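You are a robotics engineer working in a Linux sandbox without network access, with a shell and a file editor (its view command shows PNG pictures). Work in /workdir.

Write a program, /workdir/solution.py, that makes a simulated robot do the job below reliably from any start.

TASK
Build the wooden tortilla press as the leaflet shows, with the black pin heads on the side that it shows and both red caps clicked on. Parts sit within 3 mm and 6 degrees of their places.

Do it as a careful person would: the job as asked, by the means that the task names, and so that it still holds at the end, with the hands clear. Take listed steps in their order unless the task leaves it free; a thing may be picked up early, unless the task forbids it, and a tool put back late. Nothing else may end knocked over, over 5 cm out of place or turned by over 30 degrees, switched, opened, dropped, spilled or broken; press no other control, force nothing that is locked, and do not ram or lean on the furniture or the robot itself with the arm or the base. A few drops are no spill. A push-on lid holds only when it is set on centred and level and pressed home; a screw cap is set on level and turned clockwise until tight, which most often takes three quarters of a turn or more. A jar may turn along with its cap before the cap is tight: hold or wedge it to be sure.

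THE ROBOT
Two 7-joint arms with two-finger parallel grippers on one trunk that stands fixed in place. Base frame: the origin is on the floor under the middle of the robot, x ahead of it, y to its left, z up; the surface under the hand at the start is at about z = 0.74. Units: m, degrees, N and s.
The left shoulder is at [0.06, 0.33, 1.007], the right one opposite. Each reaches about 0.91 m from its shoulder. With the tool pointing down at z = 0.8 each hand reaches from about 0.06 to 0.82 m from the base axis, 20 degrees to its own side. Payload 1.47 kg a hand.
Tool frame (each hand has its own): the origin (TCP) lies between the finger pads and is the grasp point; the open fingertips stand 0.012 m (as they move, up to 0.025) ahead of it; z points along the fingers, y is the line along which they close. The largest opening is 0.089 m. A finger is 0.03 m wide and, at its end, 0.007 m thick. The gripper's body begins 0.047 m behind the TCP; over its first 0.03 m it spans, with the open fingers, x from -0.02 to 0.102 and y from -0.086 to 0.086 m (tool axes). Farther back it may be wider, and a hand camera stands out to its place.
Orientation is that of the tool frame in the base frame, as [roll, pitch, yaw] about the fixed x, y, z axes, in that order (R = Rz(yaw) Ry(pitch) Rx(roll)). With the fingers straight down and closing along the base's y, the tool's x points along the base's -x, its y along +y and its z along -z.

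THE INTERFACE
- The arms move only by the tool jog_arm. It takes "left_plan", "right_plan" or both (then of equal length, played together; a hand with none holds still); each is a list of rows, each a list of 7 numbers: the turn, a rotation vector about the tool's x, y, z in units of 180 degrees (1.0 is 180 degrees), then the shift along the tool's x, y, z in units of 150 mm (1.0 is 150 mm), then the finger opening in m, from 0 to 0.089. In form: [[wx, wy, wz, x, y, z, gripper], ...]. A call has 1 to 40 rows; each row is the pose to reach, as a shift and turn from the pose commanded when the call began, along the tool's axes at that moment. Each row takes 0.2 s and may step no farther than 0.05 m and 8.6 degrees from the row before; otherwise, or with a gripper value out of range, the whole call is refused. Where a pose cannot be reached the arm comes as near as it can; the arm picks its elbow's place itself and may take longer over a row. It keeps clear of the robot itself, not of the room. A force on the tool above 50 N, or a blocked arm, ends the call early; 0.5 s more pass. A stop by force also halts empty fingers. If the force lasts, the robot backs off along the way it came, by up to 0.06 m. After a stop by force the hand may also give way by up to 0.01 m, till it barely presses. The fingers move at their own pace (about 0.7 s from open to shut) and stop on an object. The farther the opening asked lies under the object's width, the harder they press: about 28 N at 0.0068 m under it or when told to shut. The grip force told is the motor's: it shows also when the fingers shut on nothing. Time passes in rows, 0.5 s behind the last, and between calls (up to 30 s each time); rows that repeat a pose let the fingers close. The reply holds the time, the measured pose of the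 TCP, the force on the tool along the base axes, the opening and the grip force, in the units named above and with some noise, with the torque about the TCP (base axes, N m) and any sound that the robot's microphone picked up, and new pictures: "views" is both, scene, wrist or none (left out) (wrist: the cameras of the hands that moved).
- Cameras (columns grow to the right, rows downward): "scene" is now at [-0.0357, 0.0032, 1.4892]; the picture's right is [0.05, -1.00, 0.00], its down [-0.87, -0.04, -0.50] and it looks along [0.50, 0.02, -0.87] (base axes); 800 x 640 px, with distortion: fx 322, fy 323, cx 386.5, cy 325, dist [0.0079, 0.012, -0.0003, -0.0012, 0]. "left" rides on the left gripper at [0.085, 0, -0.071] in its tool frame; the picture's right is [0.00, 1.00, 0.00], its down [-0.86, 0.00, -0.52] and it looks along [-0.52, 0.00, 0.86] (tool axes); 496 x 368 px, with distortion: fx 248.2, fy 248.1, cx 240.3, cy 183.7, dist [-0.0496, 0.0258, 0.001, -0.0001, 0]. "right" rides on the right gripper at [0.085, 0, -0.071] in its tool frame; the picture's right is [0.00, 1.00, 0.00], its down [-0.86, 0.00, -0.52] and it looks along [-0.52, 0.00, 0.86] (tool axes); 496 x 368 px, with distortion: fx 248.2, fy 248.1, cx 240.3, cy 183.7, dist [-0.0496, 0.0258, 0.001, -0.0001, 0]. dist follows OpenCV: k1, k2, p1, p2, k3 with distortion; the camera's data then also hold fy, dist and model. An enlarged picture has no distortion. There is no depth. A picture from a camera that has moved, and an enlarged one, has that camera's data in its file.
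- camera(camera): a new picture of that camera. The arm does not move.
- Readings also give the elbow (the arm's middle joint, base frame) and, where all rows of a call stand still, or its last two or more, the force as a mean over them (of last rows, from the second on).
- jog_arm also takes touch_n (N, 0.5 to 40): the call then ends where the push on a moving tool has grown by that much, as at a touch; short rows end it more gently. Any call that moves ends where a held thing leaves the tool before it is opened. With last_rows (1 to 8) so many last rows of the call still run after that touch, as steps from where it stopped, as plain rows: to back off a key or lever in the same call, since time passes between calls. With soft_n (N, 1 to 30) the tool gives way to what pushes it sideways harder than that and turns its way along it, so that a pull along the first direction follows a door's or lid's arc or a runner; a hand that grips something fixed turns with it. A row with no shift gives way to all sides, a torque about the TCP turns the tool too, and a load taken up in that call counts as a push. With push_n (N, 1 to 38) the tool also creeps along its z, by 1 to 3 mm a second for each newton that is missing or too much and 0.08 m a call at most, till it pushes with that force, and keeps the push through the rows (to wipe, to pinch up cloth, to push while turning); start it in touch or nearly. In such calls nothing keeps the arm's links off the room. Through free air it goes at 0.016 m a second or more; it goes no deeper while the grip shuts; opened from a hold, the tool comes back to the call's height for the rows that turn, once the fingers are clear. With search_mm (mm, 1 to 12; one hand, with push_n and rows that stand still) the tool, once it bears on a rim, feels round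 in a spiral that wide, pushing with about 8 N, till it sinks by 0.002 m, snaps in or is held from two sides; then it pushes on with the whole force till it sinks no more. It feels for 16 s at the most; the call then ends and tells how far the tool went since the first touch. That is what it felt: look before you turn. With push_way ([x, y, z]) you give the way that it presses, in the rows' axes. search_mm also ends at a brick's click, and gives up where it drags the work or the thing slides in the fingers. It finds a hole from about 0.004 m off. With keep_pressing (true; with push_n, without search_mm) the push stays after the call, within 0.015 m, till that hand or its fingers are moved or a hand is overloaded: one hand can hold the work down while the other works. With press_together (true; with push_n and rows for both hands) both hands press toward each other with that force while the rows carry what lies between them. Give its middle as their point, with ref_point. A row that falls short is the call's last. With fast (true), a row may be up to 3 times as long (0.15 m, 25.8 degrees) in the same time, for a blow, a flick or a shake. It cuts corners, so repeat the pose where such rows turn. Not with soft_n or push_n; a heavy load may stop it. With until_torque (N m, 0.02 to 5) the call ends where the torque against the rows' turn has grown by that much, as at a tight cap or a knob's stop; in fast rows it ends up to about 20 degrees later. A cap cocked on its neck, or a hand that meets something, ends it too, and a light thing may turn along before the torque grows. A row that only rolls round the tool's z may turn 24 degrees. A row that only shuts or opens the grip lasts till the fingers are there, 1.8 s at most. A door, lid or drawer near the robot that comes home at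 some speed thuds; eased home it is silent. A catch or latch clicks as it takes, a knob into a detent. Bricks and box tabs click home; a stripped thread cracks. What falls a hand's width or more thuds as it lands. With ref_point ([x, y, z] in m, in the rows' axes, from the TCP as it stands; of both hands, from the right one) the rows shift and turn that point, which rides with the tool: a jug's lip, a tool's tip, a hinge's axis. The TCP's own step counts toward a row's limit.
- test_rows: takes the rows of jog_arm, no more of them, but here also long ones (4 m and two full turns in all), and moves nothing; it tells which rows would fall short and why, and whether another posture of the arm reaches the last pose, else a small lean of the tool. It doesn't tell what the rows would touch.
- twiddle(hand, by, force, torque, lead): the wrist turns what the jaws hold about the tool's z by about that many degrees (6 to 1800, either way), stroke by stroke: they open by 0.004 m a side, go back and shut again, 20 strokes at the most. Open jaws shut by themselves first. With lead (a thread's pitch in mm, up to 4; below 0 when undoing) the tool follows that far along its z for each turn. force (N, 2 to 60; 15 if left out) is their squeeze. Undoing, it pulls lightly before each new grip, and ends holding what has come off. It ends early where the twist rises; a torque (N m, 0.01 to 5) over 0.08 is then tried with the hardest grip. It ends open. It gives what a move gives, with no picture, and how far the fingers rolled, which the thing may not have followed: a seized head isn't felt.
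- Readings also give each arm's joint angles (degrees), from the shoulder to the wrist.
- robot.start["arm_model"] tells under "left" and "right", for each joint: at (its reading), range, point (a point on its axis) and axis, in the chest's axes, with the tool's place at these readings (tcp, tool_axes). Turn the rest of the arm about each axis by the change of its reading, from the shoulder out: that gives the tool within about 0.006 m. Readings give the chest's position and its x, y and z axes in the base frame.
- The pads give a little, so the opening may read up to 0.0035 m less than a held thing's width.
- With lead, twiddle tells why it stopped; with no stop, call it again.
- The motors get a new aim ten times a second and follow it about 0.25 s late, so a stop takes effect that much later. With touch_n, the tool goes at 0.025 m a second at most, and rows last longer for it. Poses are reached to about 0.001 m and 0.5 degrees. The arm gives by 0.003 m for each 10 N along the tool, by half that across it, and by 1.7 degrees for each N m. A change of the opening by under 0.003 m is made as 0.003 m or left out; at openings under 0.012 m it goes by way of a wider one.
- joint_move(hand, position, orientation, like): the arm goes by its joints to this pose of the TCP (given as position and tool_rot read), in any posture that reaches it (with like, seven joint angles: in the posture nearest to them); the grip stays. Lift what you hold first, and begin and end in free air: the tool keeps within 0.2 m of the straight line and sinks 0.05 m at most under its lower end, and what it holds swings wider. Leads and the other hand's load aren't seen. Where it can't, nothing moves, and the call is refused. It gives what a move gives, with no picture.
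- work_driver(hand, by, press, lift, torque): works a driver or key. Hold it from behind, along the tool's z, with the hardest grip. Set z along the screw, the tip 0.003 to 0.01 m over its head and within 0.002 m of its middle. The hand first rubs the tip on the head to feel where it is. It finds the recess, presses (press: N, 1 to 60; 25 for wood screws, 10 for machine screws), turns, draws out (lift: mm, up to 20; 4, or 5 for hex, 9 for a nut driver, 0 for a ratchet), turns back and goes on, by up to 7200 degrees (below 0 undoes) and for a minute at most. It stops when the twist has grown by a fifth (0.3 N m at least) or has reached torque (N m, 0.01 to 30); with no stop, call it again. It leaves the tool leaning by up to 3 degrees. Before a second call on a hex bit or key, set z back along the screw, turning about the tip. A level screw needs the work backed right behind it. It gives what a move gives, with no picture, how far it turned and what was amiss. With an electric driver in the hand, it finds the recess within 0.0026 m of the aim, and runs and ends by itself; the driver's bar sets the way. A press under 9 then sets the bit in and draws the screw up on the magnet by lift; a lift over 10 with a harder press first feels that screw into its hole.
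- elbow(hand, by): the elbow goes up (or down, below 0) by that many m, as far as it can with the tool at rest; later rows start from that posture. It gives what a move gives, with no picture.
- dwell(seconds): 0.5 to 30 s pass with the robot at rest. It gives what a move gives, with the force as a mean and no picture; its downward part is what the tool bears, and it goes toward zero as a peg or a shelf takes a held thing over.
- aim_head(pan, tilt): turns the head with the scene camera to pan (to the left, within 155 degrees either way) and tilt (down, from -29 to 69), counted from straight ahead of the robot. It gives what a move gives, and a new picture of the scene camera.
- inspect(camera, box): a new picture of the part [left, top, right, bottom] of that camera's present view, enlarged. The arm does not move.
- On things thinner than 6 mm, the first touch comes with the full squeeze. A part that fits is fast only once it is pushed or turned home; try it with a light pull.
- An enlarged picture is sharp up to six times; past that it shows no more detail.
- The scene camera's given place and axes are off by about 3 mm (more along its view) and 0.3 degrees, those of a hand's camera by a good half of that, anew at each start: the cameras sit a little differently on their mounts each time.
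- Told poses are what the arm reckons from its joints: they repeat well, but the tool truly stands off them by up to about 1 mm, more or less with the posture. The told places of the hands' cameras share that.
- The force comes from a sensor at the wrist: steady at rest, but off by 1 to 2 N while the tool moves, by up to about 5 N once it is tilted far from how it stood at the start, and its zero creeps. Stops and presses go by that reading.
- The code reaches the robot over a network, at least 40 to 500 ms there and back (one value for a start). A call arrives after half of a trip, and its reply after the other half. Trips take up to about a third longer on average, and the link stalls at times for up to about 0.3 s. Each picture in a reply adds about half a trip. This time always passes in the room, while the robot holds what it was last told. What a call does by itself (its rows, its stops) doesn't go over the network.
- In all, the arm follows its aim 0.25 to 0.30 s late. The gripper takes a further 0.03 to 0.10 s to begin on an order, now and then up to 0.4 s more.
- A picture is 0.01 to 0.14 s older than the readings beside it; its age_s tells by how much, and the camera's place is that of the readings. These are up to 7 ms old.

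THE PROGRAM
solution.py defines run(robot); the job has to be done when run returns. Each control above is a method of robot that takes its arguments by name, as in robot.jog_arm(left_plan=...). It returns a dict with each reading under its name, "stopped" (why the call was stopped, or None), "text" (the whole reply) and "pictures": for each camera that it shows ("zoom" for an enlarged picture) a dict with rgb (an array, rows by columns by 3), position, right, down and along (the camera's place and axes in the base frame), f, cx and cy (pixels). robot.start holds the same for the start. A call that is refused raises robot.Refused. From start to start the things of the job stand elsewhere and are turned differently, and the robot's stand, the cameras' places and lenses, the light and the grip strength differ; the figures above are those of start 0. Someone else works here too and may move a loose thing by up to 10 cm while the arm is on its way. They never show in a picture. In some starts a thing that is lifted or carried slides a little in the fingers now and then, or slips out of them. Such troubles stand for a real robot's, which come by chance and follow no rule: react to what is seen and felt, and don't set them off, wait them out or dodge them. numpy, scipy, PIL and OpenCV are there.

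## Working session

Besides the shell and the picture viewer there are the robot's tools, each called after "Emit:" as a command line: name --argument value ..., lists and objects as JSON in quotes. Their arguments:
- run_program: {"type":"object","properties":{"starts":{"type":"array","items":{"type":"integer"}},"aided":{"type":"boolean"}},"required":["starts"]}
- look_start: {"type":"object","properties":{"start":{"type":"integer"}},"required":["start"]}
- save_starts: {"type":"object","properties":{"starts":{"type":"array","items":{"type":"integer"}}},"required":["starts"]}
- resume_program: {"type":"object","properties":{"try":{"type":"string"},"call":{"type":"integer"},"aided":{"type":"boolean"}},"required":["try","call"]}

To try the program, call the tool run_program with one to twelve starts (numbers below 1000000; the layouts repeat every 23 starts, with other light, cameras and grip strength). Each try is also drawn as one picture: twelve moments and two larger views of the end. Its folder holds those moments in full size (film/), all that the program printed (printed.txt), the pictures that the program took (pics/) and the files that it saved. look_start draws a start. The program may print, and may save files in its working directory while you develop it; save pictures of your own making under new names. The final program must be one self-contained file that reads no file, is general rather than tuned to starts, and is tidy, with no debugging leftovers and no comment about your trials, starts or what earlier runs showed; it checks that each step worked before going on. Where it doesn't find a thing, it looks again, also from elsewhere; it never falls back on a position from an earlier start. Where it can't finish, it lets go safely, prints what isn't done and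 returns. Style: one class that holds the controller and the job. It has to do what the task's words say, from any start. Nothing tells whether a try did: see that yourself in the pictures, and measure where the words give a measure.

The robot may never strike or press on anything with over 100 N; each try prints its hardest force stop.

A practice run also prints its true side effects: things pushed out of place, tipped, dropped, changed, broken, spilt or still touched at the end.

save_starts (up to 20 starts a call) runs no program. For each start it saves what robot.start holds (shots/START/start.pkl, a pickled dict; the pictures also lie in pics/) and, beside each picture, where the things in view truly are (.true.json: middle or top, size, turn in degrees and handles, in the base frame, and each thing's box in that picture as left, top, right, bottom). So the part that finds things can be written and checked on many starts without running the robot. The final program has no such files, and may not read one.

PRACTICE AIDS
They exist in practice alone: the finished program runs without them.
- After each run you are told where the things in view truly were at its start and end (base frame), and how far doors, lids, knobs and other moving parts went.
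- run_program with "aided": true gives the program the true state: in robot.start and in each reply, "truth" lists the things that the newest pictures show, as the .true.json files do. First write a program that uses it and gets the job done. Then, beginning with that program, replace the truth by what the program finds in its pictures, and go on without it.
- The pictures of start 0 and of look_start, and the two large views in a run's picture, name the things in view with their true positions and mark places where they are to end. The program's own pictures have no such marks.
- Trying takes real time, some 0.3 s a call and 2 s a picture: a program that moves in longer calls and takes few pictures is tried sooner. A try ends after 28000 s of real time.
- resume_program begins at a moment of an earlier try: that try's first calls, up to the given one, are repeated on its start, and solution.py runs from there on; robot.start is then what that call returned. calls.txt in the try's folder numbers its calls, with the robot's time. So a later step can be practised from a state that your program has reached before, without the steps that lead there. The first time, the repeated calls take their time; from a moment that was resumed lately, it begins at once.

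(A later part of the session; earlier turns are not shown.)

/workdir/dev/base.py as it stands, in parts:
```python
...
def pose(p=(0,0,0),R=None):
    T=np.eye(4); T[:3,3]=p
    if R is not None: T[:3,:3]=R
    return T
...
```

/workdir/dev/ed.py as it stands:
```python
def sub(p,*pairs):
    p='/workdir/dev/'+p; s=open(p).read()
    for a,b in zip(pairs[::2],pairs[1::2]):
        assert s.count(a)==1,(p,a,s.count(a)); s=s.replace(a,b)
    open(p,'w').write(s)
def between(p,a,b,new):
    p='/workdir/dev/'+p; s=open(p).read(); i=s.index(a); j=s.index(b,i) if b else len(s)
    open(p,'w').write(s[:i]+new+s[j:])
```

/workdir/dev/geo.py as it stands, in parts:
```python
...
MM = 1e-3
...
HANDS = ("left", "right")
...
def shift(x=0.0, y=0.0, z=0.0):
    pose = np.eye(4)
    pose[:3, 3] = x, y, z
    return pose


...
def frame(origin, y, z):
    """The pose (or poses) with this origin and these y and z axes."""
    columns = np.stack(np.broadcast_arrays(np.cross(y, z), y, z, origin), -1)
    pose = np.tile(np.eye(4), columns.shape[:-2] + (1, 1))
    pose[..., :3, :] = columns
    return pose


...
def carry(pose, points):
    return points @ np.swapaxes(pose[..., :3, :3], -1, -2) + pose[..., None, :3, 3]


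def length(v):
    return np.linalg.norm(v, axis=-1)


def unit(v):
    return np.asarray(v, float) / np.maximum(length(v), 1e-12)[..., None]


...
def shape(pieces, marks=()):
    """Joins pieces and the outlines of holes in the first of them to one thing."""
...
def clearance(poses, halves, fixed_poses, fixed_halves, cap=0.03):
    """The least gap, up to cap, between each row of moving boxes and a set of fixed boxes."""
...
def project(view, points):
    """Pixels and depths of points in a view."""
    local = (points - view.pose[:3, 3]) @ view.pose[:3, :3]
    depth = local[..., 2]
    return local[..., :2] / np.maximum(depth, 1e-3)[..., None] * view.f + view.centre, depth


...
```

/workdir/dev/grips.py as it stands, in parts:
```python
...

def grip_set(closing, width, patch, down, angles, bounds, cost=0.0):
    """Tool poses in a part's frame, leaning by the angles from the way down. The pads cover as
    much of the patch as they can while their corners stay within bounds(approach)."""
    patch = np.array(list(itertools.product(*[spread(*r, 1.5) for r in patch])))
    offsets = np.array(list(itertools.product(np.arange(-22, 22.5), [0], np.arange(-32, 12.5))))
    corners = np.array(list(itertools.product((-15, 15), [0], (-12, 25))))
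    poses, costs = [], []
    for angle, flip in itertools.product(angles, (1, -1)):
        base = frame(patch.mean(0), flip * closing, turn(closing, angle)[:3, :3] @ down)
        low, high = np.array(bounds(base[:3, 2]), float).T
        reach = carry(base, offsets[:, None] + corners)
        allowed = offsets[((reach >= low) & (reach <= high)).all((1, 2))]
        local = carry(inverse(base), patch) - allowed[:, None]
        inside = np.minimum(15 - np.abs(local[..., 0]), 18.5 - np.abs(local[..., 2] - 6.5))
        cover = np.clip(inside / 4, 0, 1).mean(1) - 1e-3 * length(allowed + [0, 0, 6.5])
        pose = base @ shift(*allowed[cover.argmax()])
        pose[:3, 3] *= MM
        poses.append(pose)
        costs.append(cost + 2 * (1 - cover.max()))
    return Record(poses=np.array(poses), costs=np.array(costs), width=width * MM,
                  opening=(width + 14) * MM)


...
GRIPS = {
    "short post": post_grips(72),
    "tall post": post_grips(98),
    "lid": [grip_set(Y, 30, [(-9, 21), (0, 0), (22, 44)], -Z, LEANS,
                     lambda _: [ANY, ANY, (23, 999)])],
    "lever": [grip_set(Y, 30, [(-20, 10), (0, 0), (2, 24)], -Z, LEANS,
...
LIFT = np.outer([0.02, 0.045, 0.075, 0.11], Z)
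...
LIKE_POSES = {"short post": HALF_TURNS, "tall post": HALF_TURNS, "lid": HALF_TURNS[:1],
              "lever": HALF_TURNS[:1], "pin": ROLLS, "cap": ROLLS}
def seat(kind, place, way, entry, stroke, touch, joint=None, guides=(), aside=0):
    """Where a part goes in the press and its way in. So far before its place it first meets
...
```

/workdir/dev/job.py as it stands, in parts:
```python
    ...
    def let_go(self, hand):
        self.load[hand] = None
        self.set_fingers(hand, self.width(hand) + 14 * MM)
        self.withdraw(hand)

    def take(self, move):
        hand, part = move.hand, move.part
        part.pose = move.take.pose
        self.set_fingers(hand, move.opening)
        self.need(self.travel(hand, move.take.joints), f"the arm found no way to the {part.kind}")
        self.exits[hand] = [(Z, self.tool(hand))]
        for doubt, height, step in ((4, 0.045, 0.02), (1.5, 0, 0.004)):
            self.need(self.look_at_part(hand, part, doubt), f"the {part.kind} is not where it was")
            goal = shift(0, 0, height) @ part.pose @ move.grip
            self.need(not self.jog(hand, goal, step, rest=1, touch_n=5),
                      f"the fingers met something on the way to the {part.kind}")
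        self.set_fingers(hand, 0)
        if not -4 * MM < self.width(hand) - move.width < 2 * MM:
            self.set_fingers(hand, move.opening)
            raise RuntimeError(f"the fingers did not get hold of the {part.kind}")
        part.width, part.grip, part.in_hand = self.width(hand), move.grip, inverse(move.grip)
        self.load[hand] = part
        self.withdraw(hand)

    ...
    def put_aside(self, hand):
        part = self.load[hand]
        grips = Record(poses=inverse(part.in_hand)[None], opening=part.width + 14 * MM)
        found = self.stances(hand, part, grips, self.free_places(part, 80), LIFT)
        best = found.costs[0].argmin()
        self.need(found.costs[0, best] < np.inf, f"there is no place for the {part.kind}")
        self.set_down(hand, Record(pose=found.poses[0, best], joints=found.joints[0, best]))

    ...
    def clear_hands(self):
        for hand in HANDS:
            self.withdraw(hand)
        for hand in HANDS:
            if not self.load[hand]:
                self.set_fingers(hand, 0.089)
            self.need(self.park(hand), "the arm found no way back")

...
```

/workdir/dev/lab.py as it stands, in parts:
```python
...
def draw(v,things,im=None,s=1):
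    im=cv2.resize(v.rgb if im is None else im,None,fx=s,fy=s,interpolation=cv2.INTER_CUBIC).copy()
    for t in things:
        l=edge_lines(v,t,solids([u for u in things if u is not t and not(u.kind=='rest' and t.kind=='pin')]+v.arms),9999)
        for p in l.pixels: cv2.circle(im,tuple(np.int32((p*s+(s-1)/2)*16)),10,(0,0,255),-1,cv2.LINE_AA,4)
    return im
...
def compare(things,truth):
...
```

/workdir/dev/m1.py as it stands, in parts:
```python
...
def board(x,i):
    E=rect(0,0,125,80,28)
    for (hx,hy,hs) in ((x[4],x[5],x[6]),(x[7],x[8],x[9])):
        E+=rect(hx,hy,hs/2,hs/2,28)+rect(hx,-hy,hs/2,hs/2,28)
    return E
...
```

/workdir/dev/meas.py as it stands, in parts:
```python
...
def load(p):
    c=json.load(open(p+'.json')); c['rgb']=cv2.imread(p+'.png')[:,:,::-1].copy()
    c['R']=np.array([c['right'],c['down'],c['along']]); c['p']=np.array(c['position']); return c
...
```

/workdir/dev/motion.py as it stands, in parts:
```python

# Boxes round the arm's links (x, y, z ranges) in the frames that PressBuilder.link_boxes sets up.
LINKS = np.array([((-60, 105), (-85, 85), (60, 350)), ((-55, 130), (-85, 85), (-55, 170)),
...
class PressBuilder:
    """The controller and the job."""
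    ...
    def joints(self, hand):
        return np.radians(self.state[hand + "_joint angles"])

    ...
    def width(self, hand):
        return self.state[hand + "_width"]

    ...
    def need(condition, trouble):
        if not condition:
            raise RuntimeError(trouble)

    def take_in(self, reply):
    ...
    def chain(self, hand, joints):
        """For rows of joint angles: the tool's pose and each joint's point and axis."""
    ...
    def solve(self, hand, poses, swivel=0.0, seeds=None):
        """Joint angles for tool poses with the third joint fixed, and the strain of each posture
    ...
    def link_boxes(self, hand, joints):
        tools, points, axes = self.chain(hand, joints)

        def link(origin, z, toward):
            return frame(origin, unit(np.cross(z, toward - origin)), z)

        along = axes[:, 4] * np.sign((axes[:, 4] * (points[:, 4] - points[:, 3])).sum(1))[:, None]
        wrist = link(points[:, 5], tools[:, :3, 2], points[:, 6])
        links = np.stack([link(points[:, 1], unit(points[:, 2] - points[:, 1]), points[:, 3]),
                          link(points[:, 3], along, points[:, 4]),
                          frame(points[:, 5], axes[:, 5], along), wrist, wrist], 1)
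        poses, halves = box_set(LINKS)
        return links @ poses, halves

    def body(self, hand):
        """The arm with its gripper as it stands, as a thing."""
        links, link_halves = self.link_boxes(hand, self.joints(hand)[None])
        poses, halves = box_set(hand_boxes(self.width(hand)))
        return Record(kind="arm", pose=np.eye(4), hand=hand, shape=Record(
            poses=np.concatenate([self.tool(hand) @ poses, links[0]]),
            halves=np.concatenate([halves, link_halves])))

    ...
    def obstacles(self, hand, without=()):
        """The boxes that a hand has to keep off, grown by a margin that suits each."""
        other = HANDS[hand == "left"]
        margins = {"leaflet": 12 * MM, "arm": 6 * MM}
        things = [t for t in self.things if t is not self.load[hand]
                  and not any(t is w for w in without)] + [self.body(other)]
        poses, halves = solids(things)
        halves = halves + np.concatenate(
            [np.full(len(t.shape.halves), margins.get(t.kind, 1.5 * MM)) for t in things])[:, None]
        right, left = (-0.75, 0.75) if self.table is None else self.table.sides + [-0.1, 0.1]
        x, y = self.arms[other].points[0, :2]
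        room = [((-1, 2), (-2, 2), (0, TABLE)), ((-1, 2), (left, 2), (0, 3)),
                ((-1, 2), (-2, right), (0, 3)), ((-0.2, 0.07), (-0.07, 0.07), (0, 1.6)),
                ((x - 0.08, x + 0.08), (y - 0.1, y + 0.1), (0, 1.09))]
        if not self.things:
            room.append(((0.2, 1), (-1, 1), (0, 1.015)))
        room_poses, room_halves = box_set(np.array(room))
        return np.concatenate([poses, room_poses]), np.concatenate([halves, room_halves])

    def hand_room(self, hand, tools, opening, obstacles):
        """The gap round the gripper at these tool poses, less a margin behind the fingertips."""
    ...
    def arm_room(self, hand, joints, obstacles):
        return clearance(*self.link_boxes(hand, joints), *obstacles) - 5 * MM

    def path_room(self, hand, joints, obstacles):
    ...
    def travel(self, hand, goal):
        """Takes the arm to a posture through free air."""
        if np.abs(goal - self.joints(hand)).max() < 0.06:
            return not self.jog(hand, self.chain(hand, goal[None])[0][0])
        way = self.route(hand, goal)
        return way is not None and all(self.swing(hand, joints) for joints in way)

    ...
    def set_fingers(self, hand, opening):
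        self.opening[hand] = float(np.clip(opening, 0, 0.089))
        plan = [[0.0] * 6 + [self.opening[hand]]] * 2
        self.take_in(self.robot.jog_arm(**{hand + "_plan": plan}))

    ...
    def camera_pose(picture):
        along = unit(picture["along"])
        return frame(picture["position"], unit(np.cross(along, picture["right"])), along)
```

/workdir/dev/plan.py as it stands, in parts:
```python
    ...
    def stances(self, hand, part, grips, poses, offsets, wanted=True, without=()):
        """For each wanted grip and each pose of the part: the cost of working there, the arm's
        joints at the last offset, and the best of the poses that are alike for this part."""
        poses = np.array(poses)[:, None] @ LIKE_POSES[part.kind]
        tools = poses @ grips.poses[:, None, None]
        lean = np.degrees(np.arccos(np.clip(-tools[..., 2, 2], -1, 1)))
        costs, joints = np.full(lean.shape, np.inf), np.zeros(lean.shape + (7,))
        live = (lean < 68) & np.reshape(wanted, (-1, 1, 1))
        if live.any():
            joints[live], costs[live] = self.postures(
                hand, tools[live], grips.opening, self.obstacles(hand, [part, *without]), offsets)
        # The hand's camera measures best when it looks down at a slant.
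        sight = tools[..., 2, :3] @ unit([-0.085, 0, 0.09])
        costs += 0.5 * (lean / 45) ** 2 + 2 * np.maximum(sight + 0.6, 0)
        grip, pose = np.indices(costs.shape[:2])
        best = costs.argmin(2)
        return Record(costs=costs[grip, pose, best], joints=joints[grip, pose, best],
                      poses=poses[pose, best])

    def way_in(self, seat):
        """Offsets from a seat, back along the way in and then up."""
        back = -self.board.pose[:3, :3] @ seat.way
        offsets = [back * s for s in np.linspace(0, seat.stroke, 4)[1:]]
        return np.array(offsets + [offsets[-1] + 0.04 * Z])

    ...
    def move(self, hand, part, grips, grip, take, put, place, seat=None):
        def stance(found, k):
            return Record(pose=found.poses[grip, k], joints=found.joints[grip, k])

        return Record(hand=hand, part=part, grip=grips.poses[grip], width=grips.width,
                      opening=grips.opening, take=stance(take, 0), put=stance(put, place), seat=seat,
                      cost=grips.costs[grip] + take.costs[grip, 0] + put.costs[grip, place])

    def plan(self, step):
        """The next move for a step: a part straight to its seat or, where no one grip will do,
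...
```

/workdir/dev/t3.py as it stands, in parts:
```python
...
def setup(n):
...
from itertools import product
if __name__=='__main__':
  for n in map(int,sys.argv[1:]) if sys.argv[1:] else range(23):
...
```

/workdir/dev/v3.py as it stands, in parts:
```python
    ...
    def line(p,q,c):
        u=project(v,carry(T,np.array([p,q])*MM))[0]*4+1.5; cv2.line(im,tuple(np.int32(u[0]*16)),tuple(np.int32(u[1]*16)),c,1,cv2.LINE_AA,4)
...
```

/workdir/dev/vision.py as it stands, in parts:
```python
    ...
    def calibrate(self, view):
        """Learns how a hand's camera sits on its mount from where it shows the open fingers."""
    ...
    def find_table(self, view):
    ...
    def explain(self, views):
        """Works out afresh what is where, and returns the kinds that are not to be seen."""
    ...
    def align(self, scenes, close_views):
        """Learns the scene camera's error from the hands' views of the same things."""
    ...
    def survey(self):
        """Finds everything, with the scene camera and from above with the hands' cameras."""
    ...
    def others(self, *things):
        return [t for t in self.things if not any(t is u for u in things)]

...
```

View /workdir/pics/m.png

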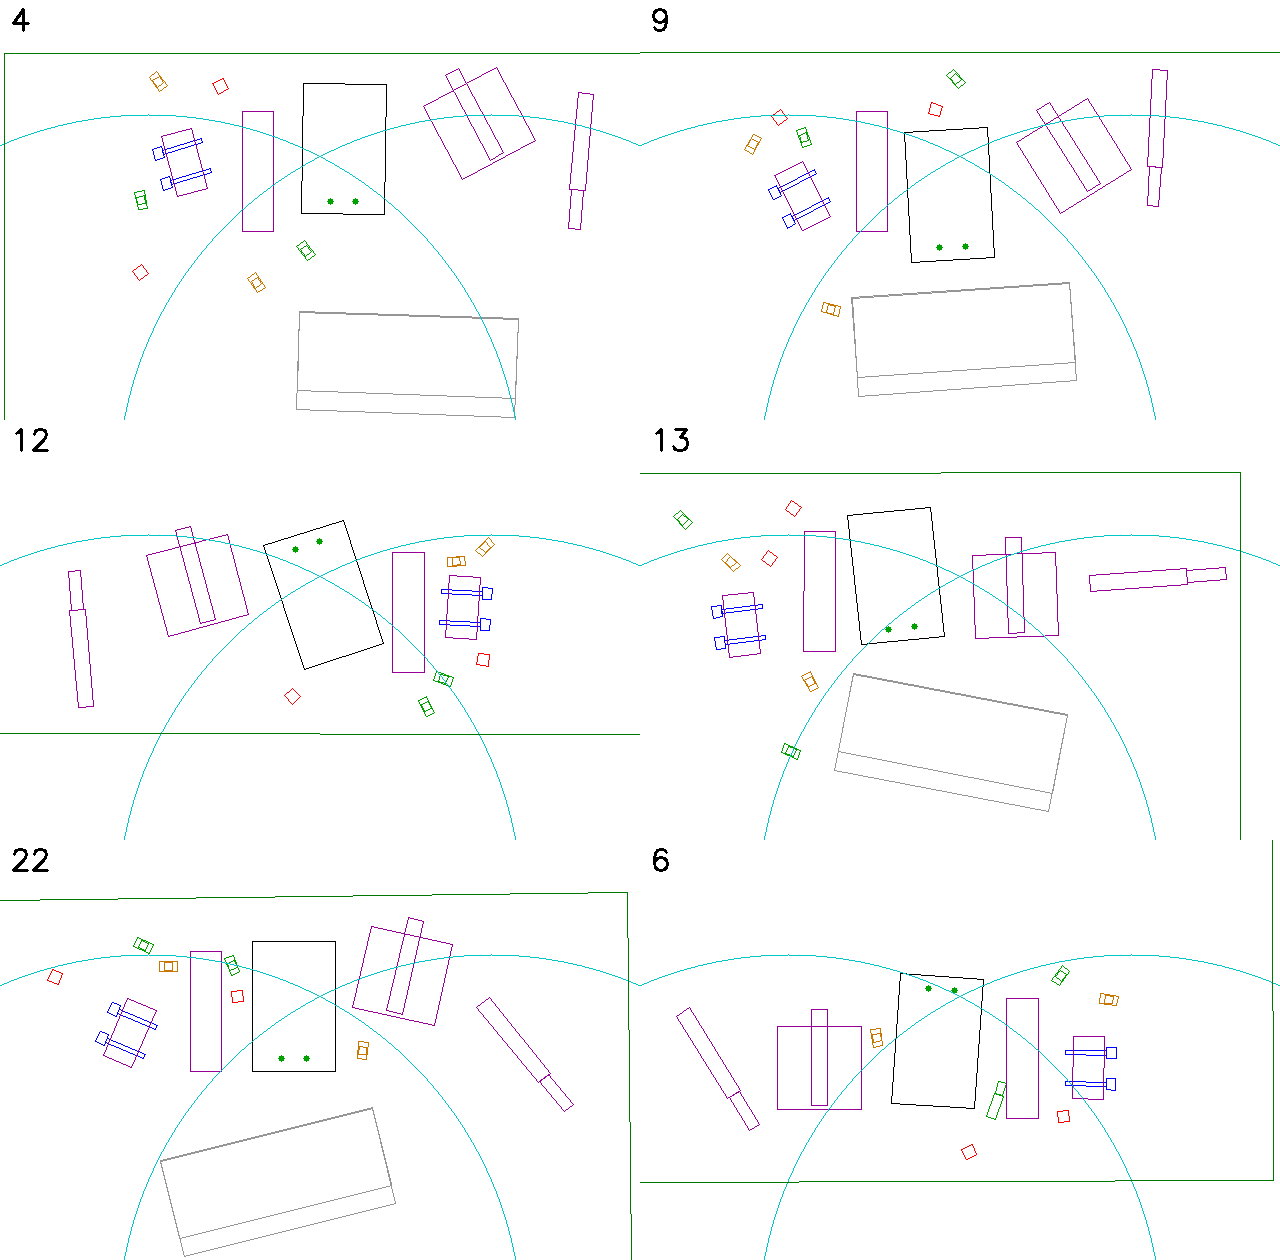

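```bash
cd /workdir/dev; cat > t4.py <<'EOF'
exec(open('/workdir/dev/t3.py').read().split("if __name__")[0])
def why(b,hand,part,grips,pose,offs):
    tools=((pose@LIKE_POSES[part.kind])[None]@grips.poses[:,None]).reshape(-1,4,4)
    ob=b.obstacles(hand,[part]); lean=np.degrees(np.arccos(np.clip(-tools[:,2,2],-1,1)))
    room=np.min([b.hand_room(hand,shift(*o)@tools,grips.opening,ob) for o in [np.zeros(3),*offs]],0)
    q,s0=b.solve(hand,tools); q1,s1=b.solve(hand,shift(*offs[-1])@tools,0,q)
    ar=b.arm_room(hand,q,ob)
    f=[lean<68,room>.0008,s0<np.inf,s1<np.inf,ar>0]
    ok=np.ones(len(tools),bool); out=[]
    for x in f: ok&=x; out.append(int(ok.sum()))
    r=(s0<np.inf)&(lean<80)
    return f'{hand[0]}{out} reach&lean<80:{r.sum()} bestroom {room[r].max()*1e3 if r.any() else 0:.1f}'
for n in map(int,sys.argv[1:]):
    b=setup(n)
    for step in b.steps:
        c=0
        while any(not s.part for s in step) and c<6:
            c+=1
            try: m=b.plan(step)
            except RuntimeError as e:
                s=[s for s in step if not s.part][0]; print('==',n,s.kind)
                ps=[t for t in b.others(*[x.part for x in b.seats]) if t.kind==s.kind]
                for g in GRIPS[s.kind]:
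                    print(' take',ps[0].pose[:3,3],*[why(b,h,ps[0],g,ps[0].pose,LIFT) for h in HANDS])
                    print(' put ',(b.board.pose@s.pose)[:3,3],*[why(b,h,ps[0],g,b.board.pose@s.pose,b.way_in(s)) for h in HANDS])
                s.part=ps[0]; s.part.pose=b.board.pose@s.pose
                continue
            m.part.pose=m.put.pose
            if m.seat: m.seat.part=m.part
EOF
(OMP_NUM_THREADS=1 python3 t4.py 4 6 9 11 > /tmp/a.txt 2>&1 &  OMP_NUM_THREADS=1 python3 t4.py 12 13 19 22 > /tmp/b.txt 2>&1; wait); cat /tmp/a.txt /tmp/b.txt
```

```text
== 4 lid
 take [ 0.761 -0.307  0.74 ] l[18, 18, 0, 0, 0] reach&lean<80:0 bestroom 0.0 r[18, 18, 6, 4, 0] reach&lean<80:6 bestroom 25.6
 put  [ 0.713 -0.046  0.768] l[18, 13, 6, 4, 4] reach&lean<80:6 bestroom 23.2 r[18, 13, 6, 4, 0] reach&lean<80:6 bestroom 24.1
== 4 cap
 take [0.834 0.191 0.74 ] l[288, 193, 20, 19, 19] reach&lean<80:43 bestroom 3.5 r[288, 193, 0, 0, 0] reach&lean<80:0 bestroom 0.0
 put  [ 0.812 -0.082  0.824] l[64, 58, 0, 0, 0] reach&lean<80:0 bestroom 0.0 r[64, 58, 15, 15, 0] reach&lean<80:32 bestroom 2.0
 take [0.834 0.191 0.74 ] l[48, 13, 1, 1, 1] reach&lean<80:12 bestroom 3.3 r[48, 13, 0, 0, 0] reach&lean<80:0 bestroom 0.0
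 put  [ 0.812 -0.082  0.824] l[36, 32, 0, 0, 0] reach&lean<80:3 bestroom -5.2 r[36, 32, 4, 4, 0] reach&lean<80:8 bestroom 2.0
 take [0.834 0.191 0.74 ] l[0, 0, 0, 0, 0] reach&lean<80:0 bestroom 0.0 r[0, 0, 0, 0, 0] reach&lean<80:0 bestroom 0.0
 put  [ 0.812 -0.082  0.824] l[14, 0, 0, 0, 0] reach&lean<80:6 bestroom -24.3 r[14, 0, 0, 0, 0] reach&lean<80:0 bestroom 0.0
== 6 short post
 take [ 0.533 -0.082  0.757] l[10, 0, 0, 0, 0] reach&lean<80:7 bestroom -6.6 r[10, 0, 0, 0, 0] reach&lean<80:10 bestroom -6.3
 put  [0.714 0.061 0.744] l[20, 19, 6, 4, 4] reach&lean<80:8 bestroom 1.1 r[20, 19, 7, 7, 7] reach&lean<80:10 bestroom 1.1
 take [ 0.533 -0.082  0.757] l[0, 0, 0, 0, 0] reach&lean<80:0 bestroom 0.0 r[0, 0, 0, 0, 0] reach&lean<80:0 bestroom 0.0
 put  [0.714 0.061 0.744] l[20, 19, 12, 10, 10] reach&lean<80:14 bestroom 17.6 r[20, 19, 5, 5, 5] reach&lean<80:8 bestroom 7.6
== 9 short post
 take [0.848 0.008 0.74 ] l[20, 20, 0, 0, 0] reach&lean<80:0 bestroom 0.0 r[20, 20, 0, 0, 0] reach&lean<80:0 bestroom 0.0
 put  [ 0.526 -0.01   0.744] l[20, 15, 11, 11, 10] reach&lean<80:16 bestroom 1.1 r[20, 15, 10, 10, 10] reach&lean<80:14 bestroom 1.1
 take [0.848 0.008 0.74 ] l[20, 19, 2, 2, 0] reach&lean<80:4 bestroom 30.0 r[20, 19, 0, 0, 0] reach&lean<80:0 bestroom 0.0
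 put  [ 0.526 -0.01   0.744] l[20, 20, 18, 18, 14] reach&lean<80:20 bestroom 17.6 r[20, 20, 18, 18, 16] reach&lean<80:20 bestroom 17.6
== 9 cap
 take [0.789 0.047 0.74 ] l[288, 56, 0, 0, 0] reach&lean<80:47 bestroom -14.5 r[288, 56, 0, 0, 0] reach&lean<80:28 bestroom -28.6
 put  [ 0.727 -0.009  0.824] l[64, 58, 1, 0, 0] reach&lean<80:7 bestroom 1.6 r[64, 58, 23, 23, 23] reach&lean<80:43 bestroom 2.0
 take [0.789 0.047 0.74 ] l[48, 8, 0, 0, 0] reach&lean<80:12 bestroom -18.6 r[48, 8, 0, 0, 0] reach&lean<80:8 bestroom -32.4
 put  [ 0.727 -0.009  0.824] l[36, 32, 6, 4, 3] reach&lean<80:14 bestroom 2.0 r[36, 32, 6, 6, 6] reach&lean<80:8 bestroom 2.0
 take [0.789 0.047 0.74 ] l[0, 0, 0, 0, 0] reach&lean<80:0 bestroom 0.0 r[0, 0, 0, 0, 0] reach&lean<80:0 bestroom 0.0
 put  [ 0.727 -0.009  0.824] l[14, 0, 0, 0, 0] reach&lean<80:11 bestroom -7.3 r[14, 0, 0, 0, 0] reach&lean<80:3 bestroom -46.7
== 11 short post
 take [ 0.543 -0.245  0.749] l[0, 0, 0, 0, 0] reach&lean<80:0 bestroom 0.0 r[0, 0, 0, 0, 0] reach&lean<80:0 bestroom 0.0
 put  [ 0.489 -0.005  0.744] l[20, 19, 15, 15, 15] reach&lean<80:18 bestroom 1.1 r[20, 19, 15, 15, 15] reach&lean<80:18 bestroom 1.1
 take [ 0.543 -0.245  0.749] l[10, 2, 0, 0, 0] reach&lean<80:0 bestroom 0.0 r[10, 2, 2, 2, 2] reach&lean<80:6 bestroom 4.7
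 put  [ 0.489 -0.005  0.744] l[20, 19, 18, 18, 18] reach&lean<80:20 bestroom 17.6 r[20, 19, 19, 19, 19] reach&lean<80:22 bestroom 17.6
== 12 pin
 take [ 0.606 -0.308  0.756] l[54, 6, 0, 0, 0] reach&lean<80:0 bestroom 0.0 r[54, 6, 6, 6, 6] reach&lean<80:31 bestroom 6.4
 put  [ 0.77  -0.008  0.8  ] l[54, 26, 0, 0, 0] reach&lean<80:7 bestroom -7.0 r[54, 26, 0, 0, 0] reach&lean<80:19 bestroom -5.3
 take [ 0.606 -0.308  0.756] l[54, 18, 0, 0, 0] reach&lean<80:0 bestroom 0.0 r[54, 18, 14, 14, 14] reach&lean<80:31 bestroom 9.1
 put  [ 0.77  -0.008  0.8  ] l[54, 30, 0, 0, 0] reach&lean<80:7 bestroom -5.5 r[54, 30, 0, 0, 0] reach&lean<80:19 bestroom -2.1
== 13 cap
 take [0.83  0.321 0.74 ] l[288, 183, 24, 24, 12] reach&lean<80:51 bestroom 3.5 r[288, 183, 0, 0, 0] reach&lean<80:0 bestroom 0.0
 put  [0.803 0.1   0.824] l[64, 58, 2, 0, 0] reach&lean<80:7 bestroom 1.6 r[64, 58, 6, 6, 0] reach&lean<80:14 bestroom 1.9
 take [0.83  0.321 0.74 ] l[48, 13, 1, 1, 1] reach&lean<80:12 bestroom 3.3 r[48, 13, 0, 0, 0] reach&lean<80:0 bestroom 0.0
 put  [0.803 0.1   0.824] l[36, 32, 4, 4, 2] reach&lean<80:10 bestroom 2.0 r[36, 32, 4, 2, 0] reach&lean<80:6 bestroom 2.0
 take [0.83  0.321 0.74 ] l[0, 0, 0, 0, 0] reach&lean<80:0 bestroom 0.0 r[0, 0, 0, 0, 0] reach&lean<80:0 bestroom 0.0
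 put  [0.803 0.1   0.824] l[14, 0, 0, 0, 0] reach&lean<80:9 bestroom -13.3 r[14, 0, 0, 0, 0] reach&lean<80:0 bestroom 0.0
== 19 cap
 take [0.849 0.326 0.74 ] l[288, 193, 20, 16, 0] reach&lean<80:42 bestroom 3.5 r[288, 193, 0, 0, 0] reach&lean<80:0 bestroom 0.0
 put  [0.822 0.097 0.824] l[64, 58, 0, 0, 0] reach&lean<80:3 bestroom -7.4 r[64, 58, 2, 2, 0] reach&lean<80:7 bestroom 1.9
 take [0.849 0.326 0.74 ] l[48, 15, 2, 2, 0] reach&lean<80:12 bestroom 3.3 r[48, 15, 0, 0, 0] reach&lean<80:0 bestroom 0.0
 put  [0.822 0.097 0.824] l[36, 32, 4, 4, 0] reach&lean<80:11 bestroom 2.0 r[36, 32, 0, 0, 0] reach&lean<80:0 bestroom 0.0
 take [0.849 0.326 0.74 ] l[0, 0, 0, 0, 0] reach&lean<80:0 bestroom 0.0 r[0, 0, 0, 0, 0] reach&lean<80:0 bestroom 0.0
 put  [0.822 0.097 0.824] l[14, 0, 0, 0, 0] reach&lean<80:9 bestroom -13.3 r[14, 0, 0, 0, 0] reach&lean<80:0 bestroom 0.0
== 22 short post
 take [0.797 0.34  0.74 ] l[20, 14, 2, 0, 0] reach&lean<80:10 bestroom 4.2 r[20, 14, 0, 0, 0] reach&lean<80:0 bestroom 0.0
 put  [0.58  0.025 0.744] l[20, 17, 9, 9, 8] reach&lean<80:12 bestroom 1.1 r[20, 17, 9, 9, 8] reach&lean<80:12 bestroom 1.1
 take [0.797 0.34  0.74 ] l[20, 6, 0, 0, 0] reach&lean<80:4 bestroom -3.0 r[20, 6, 0, 0, 0] reach&lean<80:0 bestroom 0.0
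 put  [0.58  0.025 0.744] l[20, 15, 15, 15, 14] reach&lean<80:20 bestroom 17.6 r[20, 15, 11, 9, 9] reach&lean<80:18 bestroom 17.6
```

```bash
cd /workdir/dev; cat > e7.py <<'EOF'

import pickle
def run(robot):
    PressBuilder.note=lambda *a:None
    b=PressBuilder(robot)
    for h in HANDS: b.exits[h]=[(Z,shift(0,0,1.07))]
    b.clear_hands()
    b.take_in(robot.aim_head(pan=-25,tilt=50))
    rng=np.random.default_rng(1); log=[]; h='right'
    while len(log)<36:
        q=np.radians([rng.uniform(-40,45),rng.uniform(10,75),rng.uniform(-95,95),rng.uniform(90,165),rng.uniform(-120,120),rng.uniform(30,150),rng.uniform(-60,60)])
        T,P,_=b.chain(h,q[None]); p=T[0,:3,3]
        if not(.3<p[0]<.85 and -.65<p[1]<.1 and 1.06<p[2]<1.3 and .3<P[0,5,0] and -.55<P[0,5,1]<.05): continue
        if b.path_room(h,q[None],b.obstacles(h))[0]<.015: continue
        if not b.travel(h,q): continue
        r=robot.dwell(seconds=.5); b.take_in(r)
        log.append((b.joints(h),robot.inspect(camera='scene',box=[100,60,700,540])['pictures']['zoom']))
    pickle.dump((robot.start,log),open('carve.pkl','wb'))
EOF
cat geo.py grips.py sight.py motion.py vision.py plan.py job.py e7.py > ../solution.py
```

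```text
(no output)
```

Emit:
run_program --starts '[0]' --aided true

```text
start 0: the program ran to its end; ended at 244 s after 152 calls; force stops 0; side effects: none; picture: runs/012_start0/film.png
truly, at the start (base frame, m): press board middle [0.412, -0.004, 0.754], turned -90.0 degrees; short hinge post middle [0.27, -0.145, 0.776], turned 39.0 degrees; short hinge post middle [0.228, 0.043, 0.776], turned -175.0 degrees; tall lever post middle [0.268, -0.379, 0.789], turned -52.0 degrees; tall lever post middle [0.472, -0.12, 0.789], turned -87.0 degrees; painted press lid middle [0.467, 0.209, 0.762], turned 91.0 degrees; press lever middle [0.437, 0.445, 0.752], turned -43.0 degrees; steel pin middle [0.535, -0.278, 0.756], turned -173.0 degrees; steel pin middle [0.594, -0.27, 0.756], turned -173.0 degrees; red end cap middle [0.404, -0.234, 0.749], turned -39.0 degrees; red end cap middle [0.458, -0.336, 0.749], turned 72.0 degrees; parts block middle [0.43, -0.17, 0.753], turned -90.0 degrees; pin rest middle [0.564, -0.27, 0.748], turned -83.0 degrees; leaflet middle [0.723, 0.018, 0.873], turned -94.0 degrees
truly, at the end (base frame, m): press board middle [0.412, -0.004, 0.754], turned -90.0 degrees; short hinge post middle [0.27, -0.145, 0.776], turned 39.0 degrees; short hinge post middle [0.228, 0.043, 0.776], turned -175.0 degrees; tall lever post middle [0.268, -0.379, 0.789], turned -52.0 degrees; tall lever post middle [0.472, -0.12, 0.789], turned -87.0 degrees; painted press lid middle [0.467, 0.209, 0.762], turned 91.0 degrees; press lever middle [0.437, 0.445, 0.752], turned -43.0 degrees; steel pin middle [0.535, -0.278, 0.756], turned -173.0 degrees; steel pin middle [0.594, -0.27, 0.756], turned -173.0 degrees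; red end cap middle [0.404, -0.234, 0.749], turned -39.0 degrees; red end cap middle [0.458, -0.336, 0.749], turned 72.0 degrees; pin rest middle [0.564, -0.27, 0.748], turned -83.0 degrees; leaflet middle [0.723, 0.018, 0.873], turned -94.0 degrees
```

```bash
cd /workdir/dev; ./mk; cat > carve.py <<'EOF'
exec(open('/workdir/dev/rp.py').read())
start,log=pickle.load(open('/workdir/runs/012_start0/carve.pkl','rb'))
b=PressBuilder(Record(start=start)); h='right'
def frames(q):
    tools,points,axes=b.chain(h,q[None])
    def link(origin,z,toward): return frame(origin, unit(np.cross(z, toward - origin)), z)
    along = axes[:, 4] * np.sign((axes[:, 4] * (points[:, 4] - points[:, 3])).sum(1))[:, None]
    return [link(points[:, 1], unit(points[:, 2] - points[:, 1]), points[:, 3])[0],link(points[:, 3], along, points[:, 4])[0],frame(points[:, 5], axes[:, 5], along)[0],link(points[:, 5], tools[:, :3, 2], points[:, 6])[0]]
V=[]
for q,p in log:
    rgb=cv2.GaussianBlur(p['rgb'].astype(np.float32),(0,0),.7)+4
    t=np.log(rgb[...,[0,2]]/rgb[...,1:2]); m=(length(t-[.02,-.07])>.17)&(rgb.max(-1)>45)
    V.append((frames(q),Record(pose=b.camera_pose(p),f=p['f'],centre=np.array([p['cx'],p['cy']])),m,p['rgb']))
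if __name__=='__main__':
  rows=[]
  for k,(z0,z1) in enumerate(((-20,380),(-100,300),(-300,100),(-150,250))):
    g=np.stack(np.meshgrid(np.arange(-110,170,4.),np.arange(-140,140,4.),np.arange(z0,z1,4.),indexing='ij'),-1)
    votes=np.zeros(g.shape[:3])
    for F,v,m,_ in V:
        px,d=project(v,carry(F[k],g.reshape(-1,3)*MM)); u,w=np.rint(px).astype(int).T
        ok=(u>=0)&(u<m.shape[1])&(w>=0)&(w<m.shape[0]); votes+=(ok&m[w*ok,u*ok]).reshape(votes.shape)
    s=votes<2
    ims=[]
    for ax in (1,0):
        im=cv2.cvtColor(cv2.resize(np.uint8(255-np.clip(s.sum(ax)*5+s.any(ax)*60,0,255)),None,fx=5,fy=5,interpolation=0),cv2.COLOR_GRAY2BGR)
        o=(-110,-140)[ax==0]
        for a in range(-300,400,50):
            y=int((a-o+2)*1.25); x=int((a-z0+2)*1.25)
            cv2.line(im,(0,y),(500,y),(0,0,255) if a==0 else (255,180,100),1); cv2.line(im,(x,0),(x,350),(0,0,255) if a==0 else (255,180,100),1)
            cv2.putText(im,str(a),(0,y-2),0,.4,(0,120,0)); cv2.putText(im,str(a),(x+2,12),0,.4,(0,120,0))
        ims.append(im)
    rows.append(np.hstack(ims))
  cv2.imwrite('/workdir/pics/m.png',np.vstack(rows))
EOF
python3 carve.py
```

```text
built
```

View /workdir/pics/m.png

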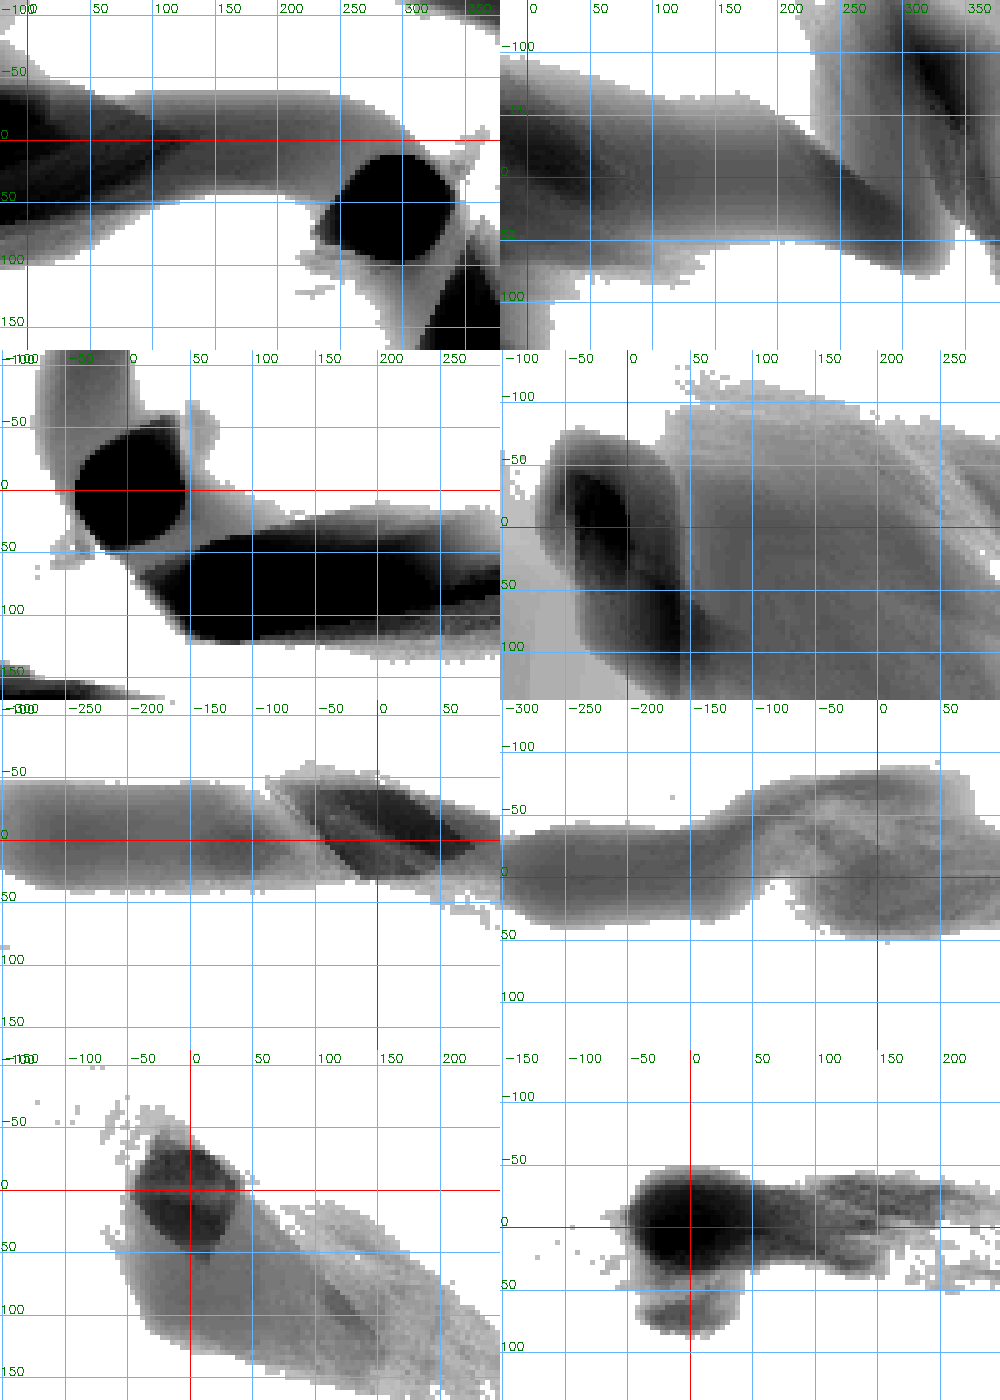

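```bash
cd /workdir/dev; cat > q.py <<'EOF'
from ed import *
between('motion.py','# Boxes round the arm','DOWN =','''# The arm's links are what lies within GIRTH of these boxes (x, y, z ranges). Each is given in one
# of four frames: the upper arm's, the elbow's, the forearm's end's and the wrist's.
GIRTH = 46 * MM
LINK_FRAMES = [0, 0, 1, 1, 1, 2, 3, 3]
LINKS = np.array([((0, 0), (-10, 10), (0, 245)), ((12, 32), (-10, 28), (240, 275)),
                  ((0, 0), (-45, 45), (0, 0)), ((22, 62), (-25, 25), (20, 75)),
                  ((74, 78), (-3, 3), (55, 250)), ((0, 0), (-45, 8), (-110, 0)),
                  ((0, 76), (-5, 5), (-2, 2)), ((76, 76), (0, 0), (0, 60))]) * MM
''')
sub('motion.py','wrist, wrist], 1)','wrist], 1)','return links @ poses, halves','return links[:, LINK_FRAMES] @ poses, halves',
'np.concatenate([halves, link_halves])','np.concatenate([halves, link_halves + GIRTH])',
'return clearance(*self.link_boxes(hand, joints), *obstacles) - 5 * MM','return clearance(*self.link_boxes(hand, joints), *obstacles, 0.035 + GIRTH) - GIRTH - 5 * MM',
'"leaflet": 12 * MM','"leaflet": 8 * MM')
sub('grips.py','opening=(width + 14) * MM)','opening=width * MM + FINGER_GAP)','''def grip_set(''','''FINGER_GAP = 7 * MM


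def grip_set(''')
sub('job.py','''self.set_fingers(hand, self.width(hand) + 14 * MM)''','''self.set_fingers(hand, self.width(hand) + FINGER_GAP)''',
'opening=part.width + 14 * MM','opening=part.width + FINGER_GAP',
'''        self.set_fingers(hand, move.opening)
        self.need(self.travel(hand, move.take.joints)''','''        tools = np.array([shift(*lift) @ part.pose @ move.grip for lift in (0 * Z, *LIFT)])
        opening = next((o for o in move.opening + np.array([9, 6, 3]) * MM
                        if self.hand_room(hand, tools, o, self.obstacles(hand, [part])).min() > 2 * MM),
                       move.opening)
        self.set_fingers(hand, opening)
        self.need(self.travel(hand, move.take.joints)''','''            self.set_fingers(hand, move.opening)
            raise''','''            self.set_fingers(hand, opening)
            raise''')
sub('plan.py','lean < 68','lean < 80')
EOF
python3 q.py; sed -i 's/lean<68/lean<80/' t4.py; (OMP_NUM_THREADS=1 python3 t4.py 4 6 9 11 > /tmp/a.txt 2>&1 &  OMP_NUM_THREADS=1 python3 t4.py 12 13 19 22 > /tmp/b.txt 2>&1; wait); cat /tmp/a.txt /tmp/b.txt | sed 's/reach&lean<80/R/g; s/bestroom/b/g'
```

```text
== 6 short post
 take [ 0.533 -0.082  0.757] l[12, 0, 0, 0, 0] R:7 b -4.3 r[12, 0, 0, 0, 0] R:10 b -3.5
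 put  [0.714 0.061 0.744] l[24, 21, 7, 5, 5] R:8 b 4.6 r[24, 21, 8, 8, 8] R:10 b 4.6
 take [ 0.533 -0.082  0.757] l[0, 0, 0, 0, 0] R:0 b 0.0 r[0, 0, 0, 0, 0] R:0 b 0.0
 put  [0.714 0.061 0.744] l[24, 17, 13, 11, 11] R:14 b 16.7 r[24, 17, 2, 2, 2] R:8 b 7.6
== 9 cap
 take [0.789 0.047 0.74 ] l[288, 61, 0, 0, 0] R:47 b -13.1 r[288, 61, 0, 0, 0] R:28 b -28.6
 put  [ 0.727 -0.009  0.824] l[98, 80, 1, 0, 0] R:7 b 1.4 r[98, 80, 29, 29, 28] R:43 b 1.7
 take [0.789 0.047 0.74 ] l[48, 8, 0, 0, 0] R:12 b -18.6 r[48, 8, 0, 0, 0] R:8 b -30.1
 put  [ 0.727 -0.009  0.824] l[44, 30, 4, 4, 4] R:14 b 2.0 r[44, 30, 4, 4, 4] R:8 b 1.6
 take [0.789 0.047 0.74 ] l[0, 0, 0, 0, 0] R:0 b 0.0 r[0, 0, 0, 0, 0] R:0 b 0.0
 put  [ 0.727 -0.009  0.824] l[22, 0, 0, 0, 0] R:11 b -7.3 r[22, 0, 0, 0, 0] R:3 b -46.7
== 11 short post
 take [ 0.543 -0.245  0.749] l[0, 0, 0, 0, 0] R:0 b 0.0 r[0, 0, 0, 0, 0] R:0 b 0.0
 put  [ 0.489 -0.005  0.744] l[24, 21, 16, 16, 16] R:18 b 4.6 r[24, 21, 16, 16, 16] R:18 b 4.6
 take [ 0.543 -0.245  0.749] l[12, 2, 0, 0, 0] R:0 b 0.0 r[12, 2, 2, 2, 2] R:6 b 5.2
 put  [ 0.489 -0.005  0.744] l[24, 17, 17, 17, 17] R:20 b 16.7 r[24, 17, 16, 16, 16] R:22 b 16.7
== 12 pin
 take [ 0.606 -0.308  0.756] l[66, 6, 0, 0, 0] R:0 b 0.0 r[66, 6, 6, 6, 6] R:31 b 5.9
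 put  [ 0.77  -0.008  0.8  ] l[66, 22, 0, 0, 0] R:7 b -5.6 r[66, 22, 0, 0, 0] R:19 b -2.8
 take [ 0.606 -0.308  0.756] l[66, 18, 0, 0, 0] R:0 b 0.0 r[66, 18, 14, 14, 14] R:31 b 8.7
 put  [ 0.77  -0.008  0.8  ] l[66, 34, 0, 0, 0] R:7 b -2.0 r[66, 34, 0, 0, 0] R:19 b -1.6
== 22 short post
 take [0.797 0.34  0.74 ] l[24, 15, 2, 0, 0] R:10 b 4.2 r[24, 15, 0, 0, 0] R:0 b 0.0
 put  [0.58  0.025 0.744] l[24, 19, 9, 9, 8] R:12 b 4.6 r[24, 19, 9, 9, 8] R:12 b 4.6
 take [0.797 0.34  0.74 ] l[24, 7, 0, 0, 0] R:4 b -0.1 r[24, 7, 0, 0, 0] R:0 b 0.0
 put  [0.58  0.025 0.744] l[24, 11, 11, 11, 11] R:20 b 16.7 r[24, 11, 11, 9, 9] R:18 b 16.7
```

```bash
cd /workdir/dev; cat > v2.py <<'EOF'
exec(open('/workdir/dev/rp.py').read())
ims=[]
for n in map(int,sys.argv[1:]):
    b,vs,tr=survey(n); b.find_table(vs[0]); t=time.time()
    for k in (3,5):
        old=b.camera_errors[vs[k].camera]; b.calibrate(vs[k+1]); vs[k].pose=vs[k].pose@b.camera_errors[vs[k].camera]
    sc=[vs[1],vs[2]]; cl=[vs[3],vs[5]]
    m=b.explain(sc); b.align(sc,cl); m=b.explain(sc+cl)
    print(n,f'{time.time()-t:.0f}s',m,compare(b.things,tr).replace(' s0',' '))
    L=[t for t in b.things if t.kind=='leaflet'][0]; T=[t for t in tr if t.kind=='leaflet']
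    if T: print('   leaflet',between(T[0].pose,L.pose)*[1e3,1e3,1e3,57,57,57])
    pickle.dump([(t.kind,t.pose) for t in b.things],open(f'/tmp/things{n}.pkl','wb'))
    ims+=[draw(v,b.things) for v in sc+cl]
    cv2.imwrite(f'/tmp/sv{n}.png',np.vstack([np.hstack([cv2.resize(i,(700,540)) for i in ims[-4:][k:k+2]]) for k in (0,2)])[:,:,::-1])
EOF
(OMP_NUM_THREADS=1 python3 v2.py 0 1 2 4 5 6 > /tmp/a2.txt 2>&1 &  OMP_NUM_THREADS=1 python3 v2.py 10 11 19 20 21 > /tmp/b2.txt 2>&1; wait); cat /tmp/a2.txt /tmp/b2.txt
```

```text
0 14s [] boa 2/0 .80; sho 1/1 .75; sho 1/0 .70; tal 1/1 .80; tal 1/0 .62; lid 1/0 .71; lev 2/1 .77; pin 3/1 .57; pin 3/2 .55; cap 1/0 .81; cap 2/0 .76; blo 1/0 .77; res 2/0 .85; lea 6/0 .75
   leaflet [ 5.975  0.806  2.015 -0.006 -0.014  0.115]
1 14s ['cap'] boa 1/1 .77; sho 1/2 .71; sho 1/0 .72; tal 2/2 .79; tal 2/1 .76; lid 1/0 .71; lev 1/0 .77; pin 1/1 .57; pin 2/1 .56; cap 1/90 .55 BAD; cap 358/90 .55 BAD; lea 6/1 .62; res 2/0 .67; blo 1/0 .63
   leaflet [ 4.91   0.771  0.507  0.283  0.561 -0.423]
2 15s [] boa 1/0 .79; sho 1/1 .77; sho 1/1 .80; tal 1/0 .85; tal 0/1 .75; lid 1/0 .69; lev 0/1 .67; pin 1/1 .56; pin 2/0 .58; cap 1/0 .76; cap 1/0 .77; lea 4/0 .69
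   leaflet [ 3.659 -0.256 -0.093  0.302  0.294 -0.027]
4 19s [] boa 1/1 .86; sho 1/1 .85; sho 1/0 .81; tal 1/1 .84; tal 1/1 .80; lid 1/0 .69; lev 3/0 .64; pin 2/0 .68; pin 2/0 .67; cap 1/0 .81; cap 1/0 .84; lea 7/1 .72; res 1/1 .82; blo 1/0 .85
   leaflet [ 4.469  0.272 -0.039  0.054  1.053  0.402]
5 13s [] boa 2/1 .75; sho 2/1 .74; sho 3/1 .73; tal 2/0 .68; tal 2/1 .73; lid 2/1 .65; lev 3/0 .72; pin 3/1 .57; pin 4/2 .56; cap 4/90 .52 BAD; cap 2/90 .53 BAD
6 17s ['leaflet'] boa 1/0 .86; sho 0/0 .69; sho 1/0 .65; tal 1/2 .76; tal 1/1 .71; lid 1/0 .77; lev 2/1 .60; pin 520/175 .31 BAD; pin 492/175 .31 BAD; cap 1/0 .74; cap 1/0 .85; res 1/1 .81; blo 0/0 .74
Traceback (most recent call last):
  File "/workdir/dev/v2.py", line 10, in <module>
    L=[t for t in b.things if t.kind=='leaflet'][0]; T=[t for t in tr if t.kind=='leaflet']
      ~~~~~~~~~~~~~~~~~~~~~~~~~~~~~~~~~~~~~~~~~~^^^
IndexError: list index out of range
10 14s [] boa 2/0 .80; sho 2/1 .73; sho 2/2 .67; tal 1/0 .66; tal 18/89 .71 BAD; lid 1/0 .76; lev 1/1 .78; pin 2/1 .59; pin 3/1 .57; cap 2/0 .76; cap 3/90 .58 BAD; res 2/0 .81; blo 2/0 .85
11 15s [] boa 1/0 .82; sho 17/86 .73 BAD; sho 1/1 .78; tal 2/1 .75; tal 1/0 .73; lid 2/0 .74; lev 1/1 .72; pin 2/1 .56; pin 1/1 .57; cap 2/0 .81; cap 1/0 .82; blo 1/0 .86; res 2/0 .86; lea 13/5 .33 BAD
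   leaflet [12.018  3.001  0.905  0.067  0.015  5.002]
19 15s [] boa 2/0 .81; sho 1/1 .85; sho 2/0 .68; tal 1/1 .77; tal 1/1 .67; lid 1/0 .71; lev 2/0 .58; pin 1/1 .57; pin 2/1 .57; cap 1/90 .61 BAD; cap 2/0 .78; lea 6/1 .69; res 1/0 .69; blo 1/0 .81
   leaflet [ 5.814 -0.621  0.268 -0.286  0.    -0.463]
20 17s [] boa 1/0 .85; sho 1/1 .70; sho 1/0 .76; tal 1/0 .75; tal 1/1 .75; lid 1/0 .72; lev 1/1 .71; pin 1/2 .54; pin 1/1 .55; cap 2/0 .79; cap 1/0 .62; res 1/1 .85; blo 0/0 .75
21 14s [] boa 1/1 .83; sho 25/179 .64 BAD; sho 1/1 .67; tal 0/2 .78; tal 0/0 .75; lid 1/0 .72; lev 1/1 .68; pin 2/2 .47; pin 1/1 .58; cap 1/0 .78; cap 1/0 .80; blo 1/0 .78; res 0/0 .75
```

```bash
cd /workdir/dev; sed -i "s/L=\[t for t in b.things if t.kind=='leaflet'\]\[0\]; /L=[t for t in b.things if t.kind=='leaflet']; /; s/if T: print('   leaflet',between(T\[0\].pose,L.pose)/if T and L: print('   leaflet',between(T[0].pose,L[0].pose)/" v2.py; python3 v2.py 6 >/dev/null
```

```text
(no output)
```

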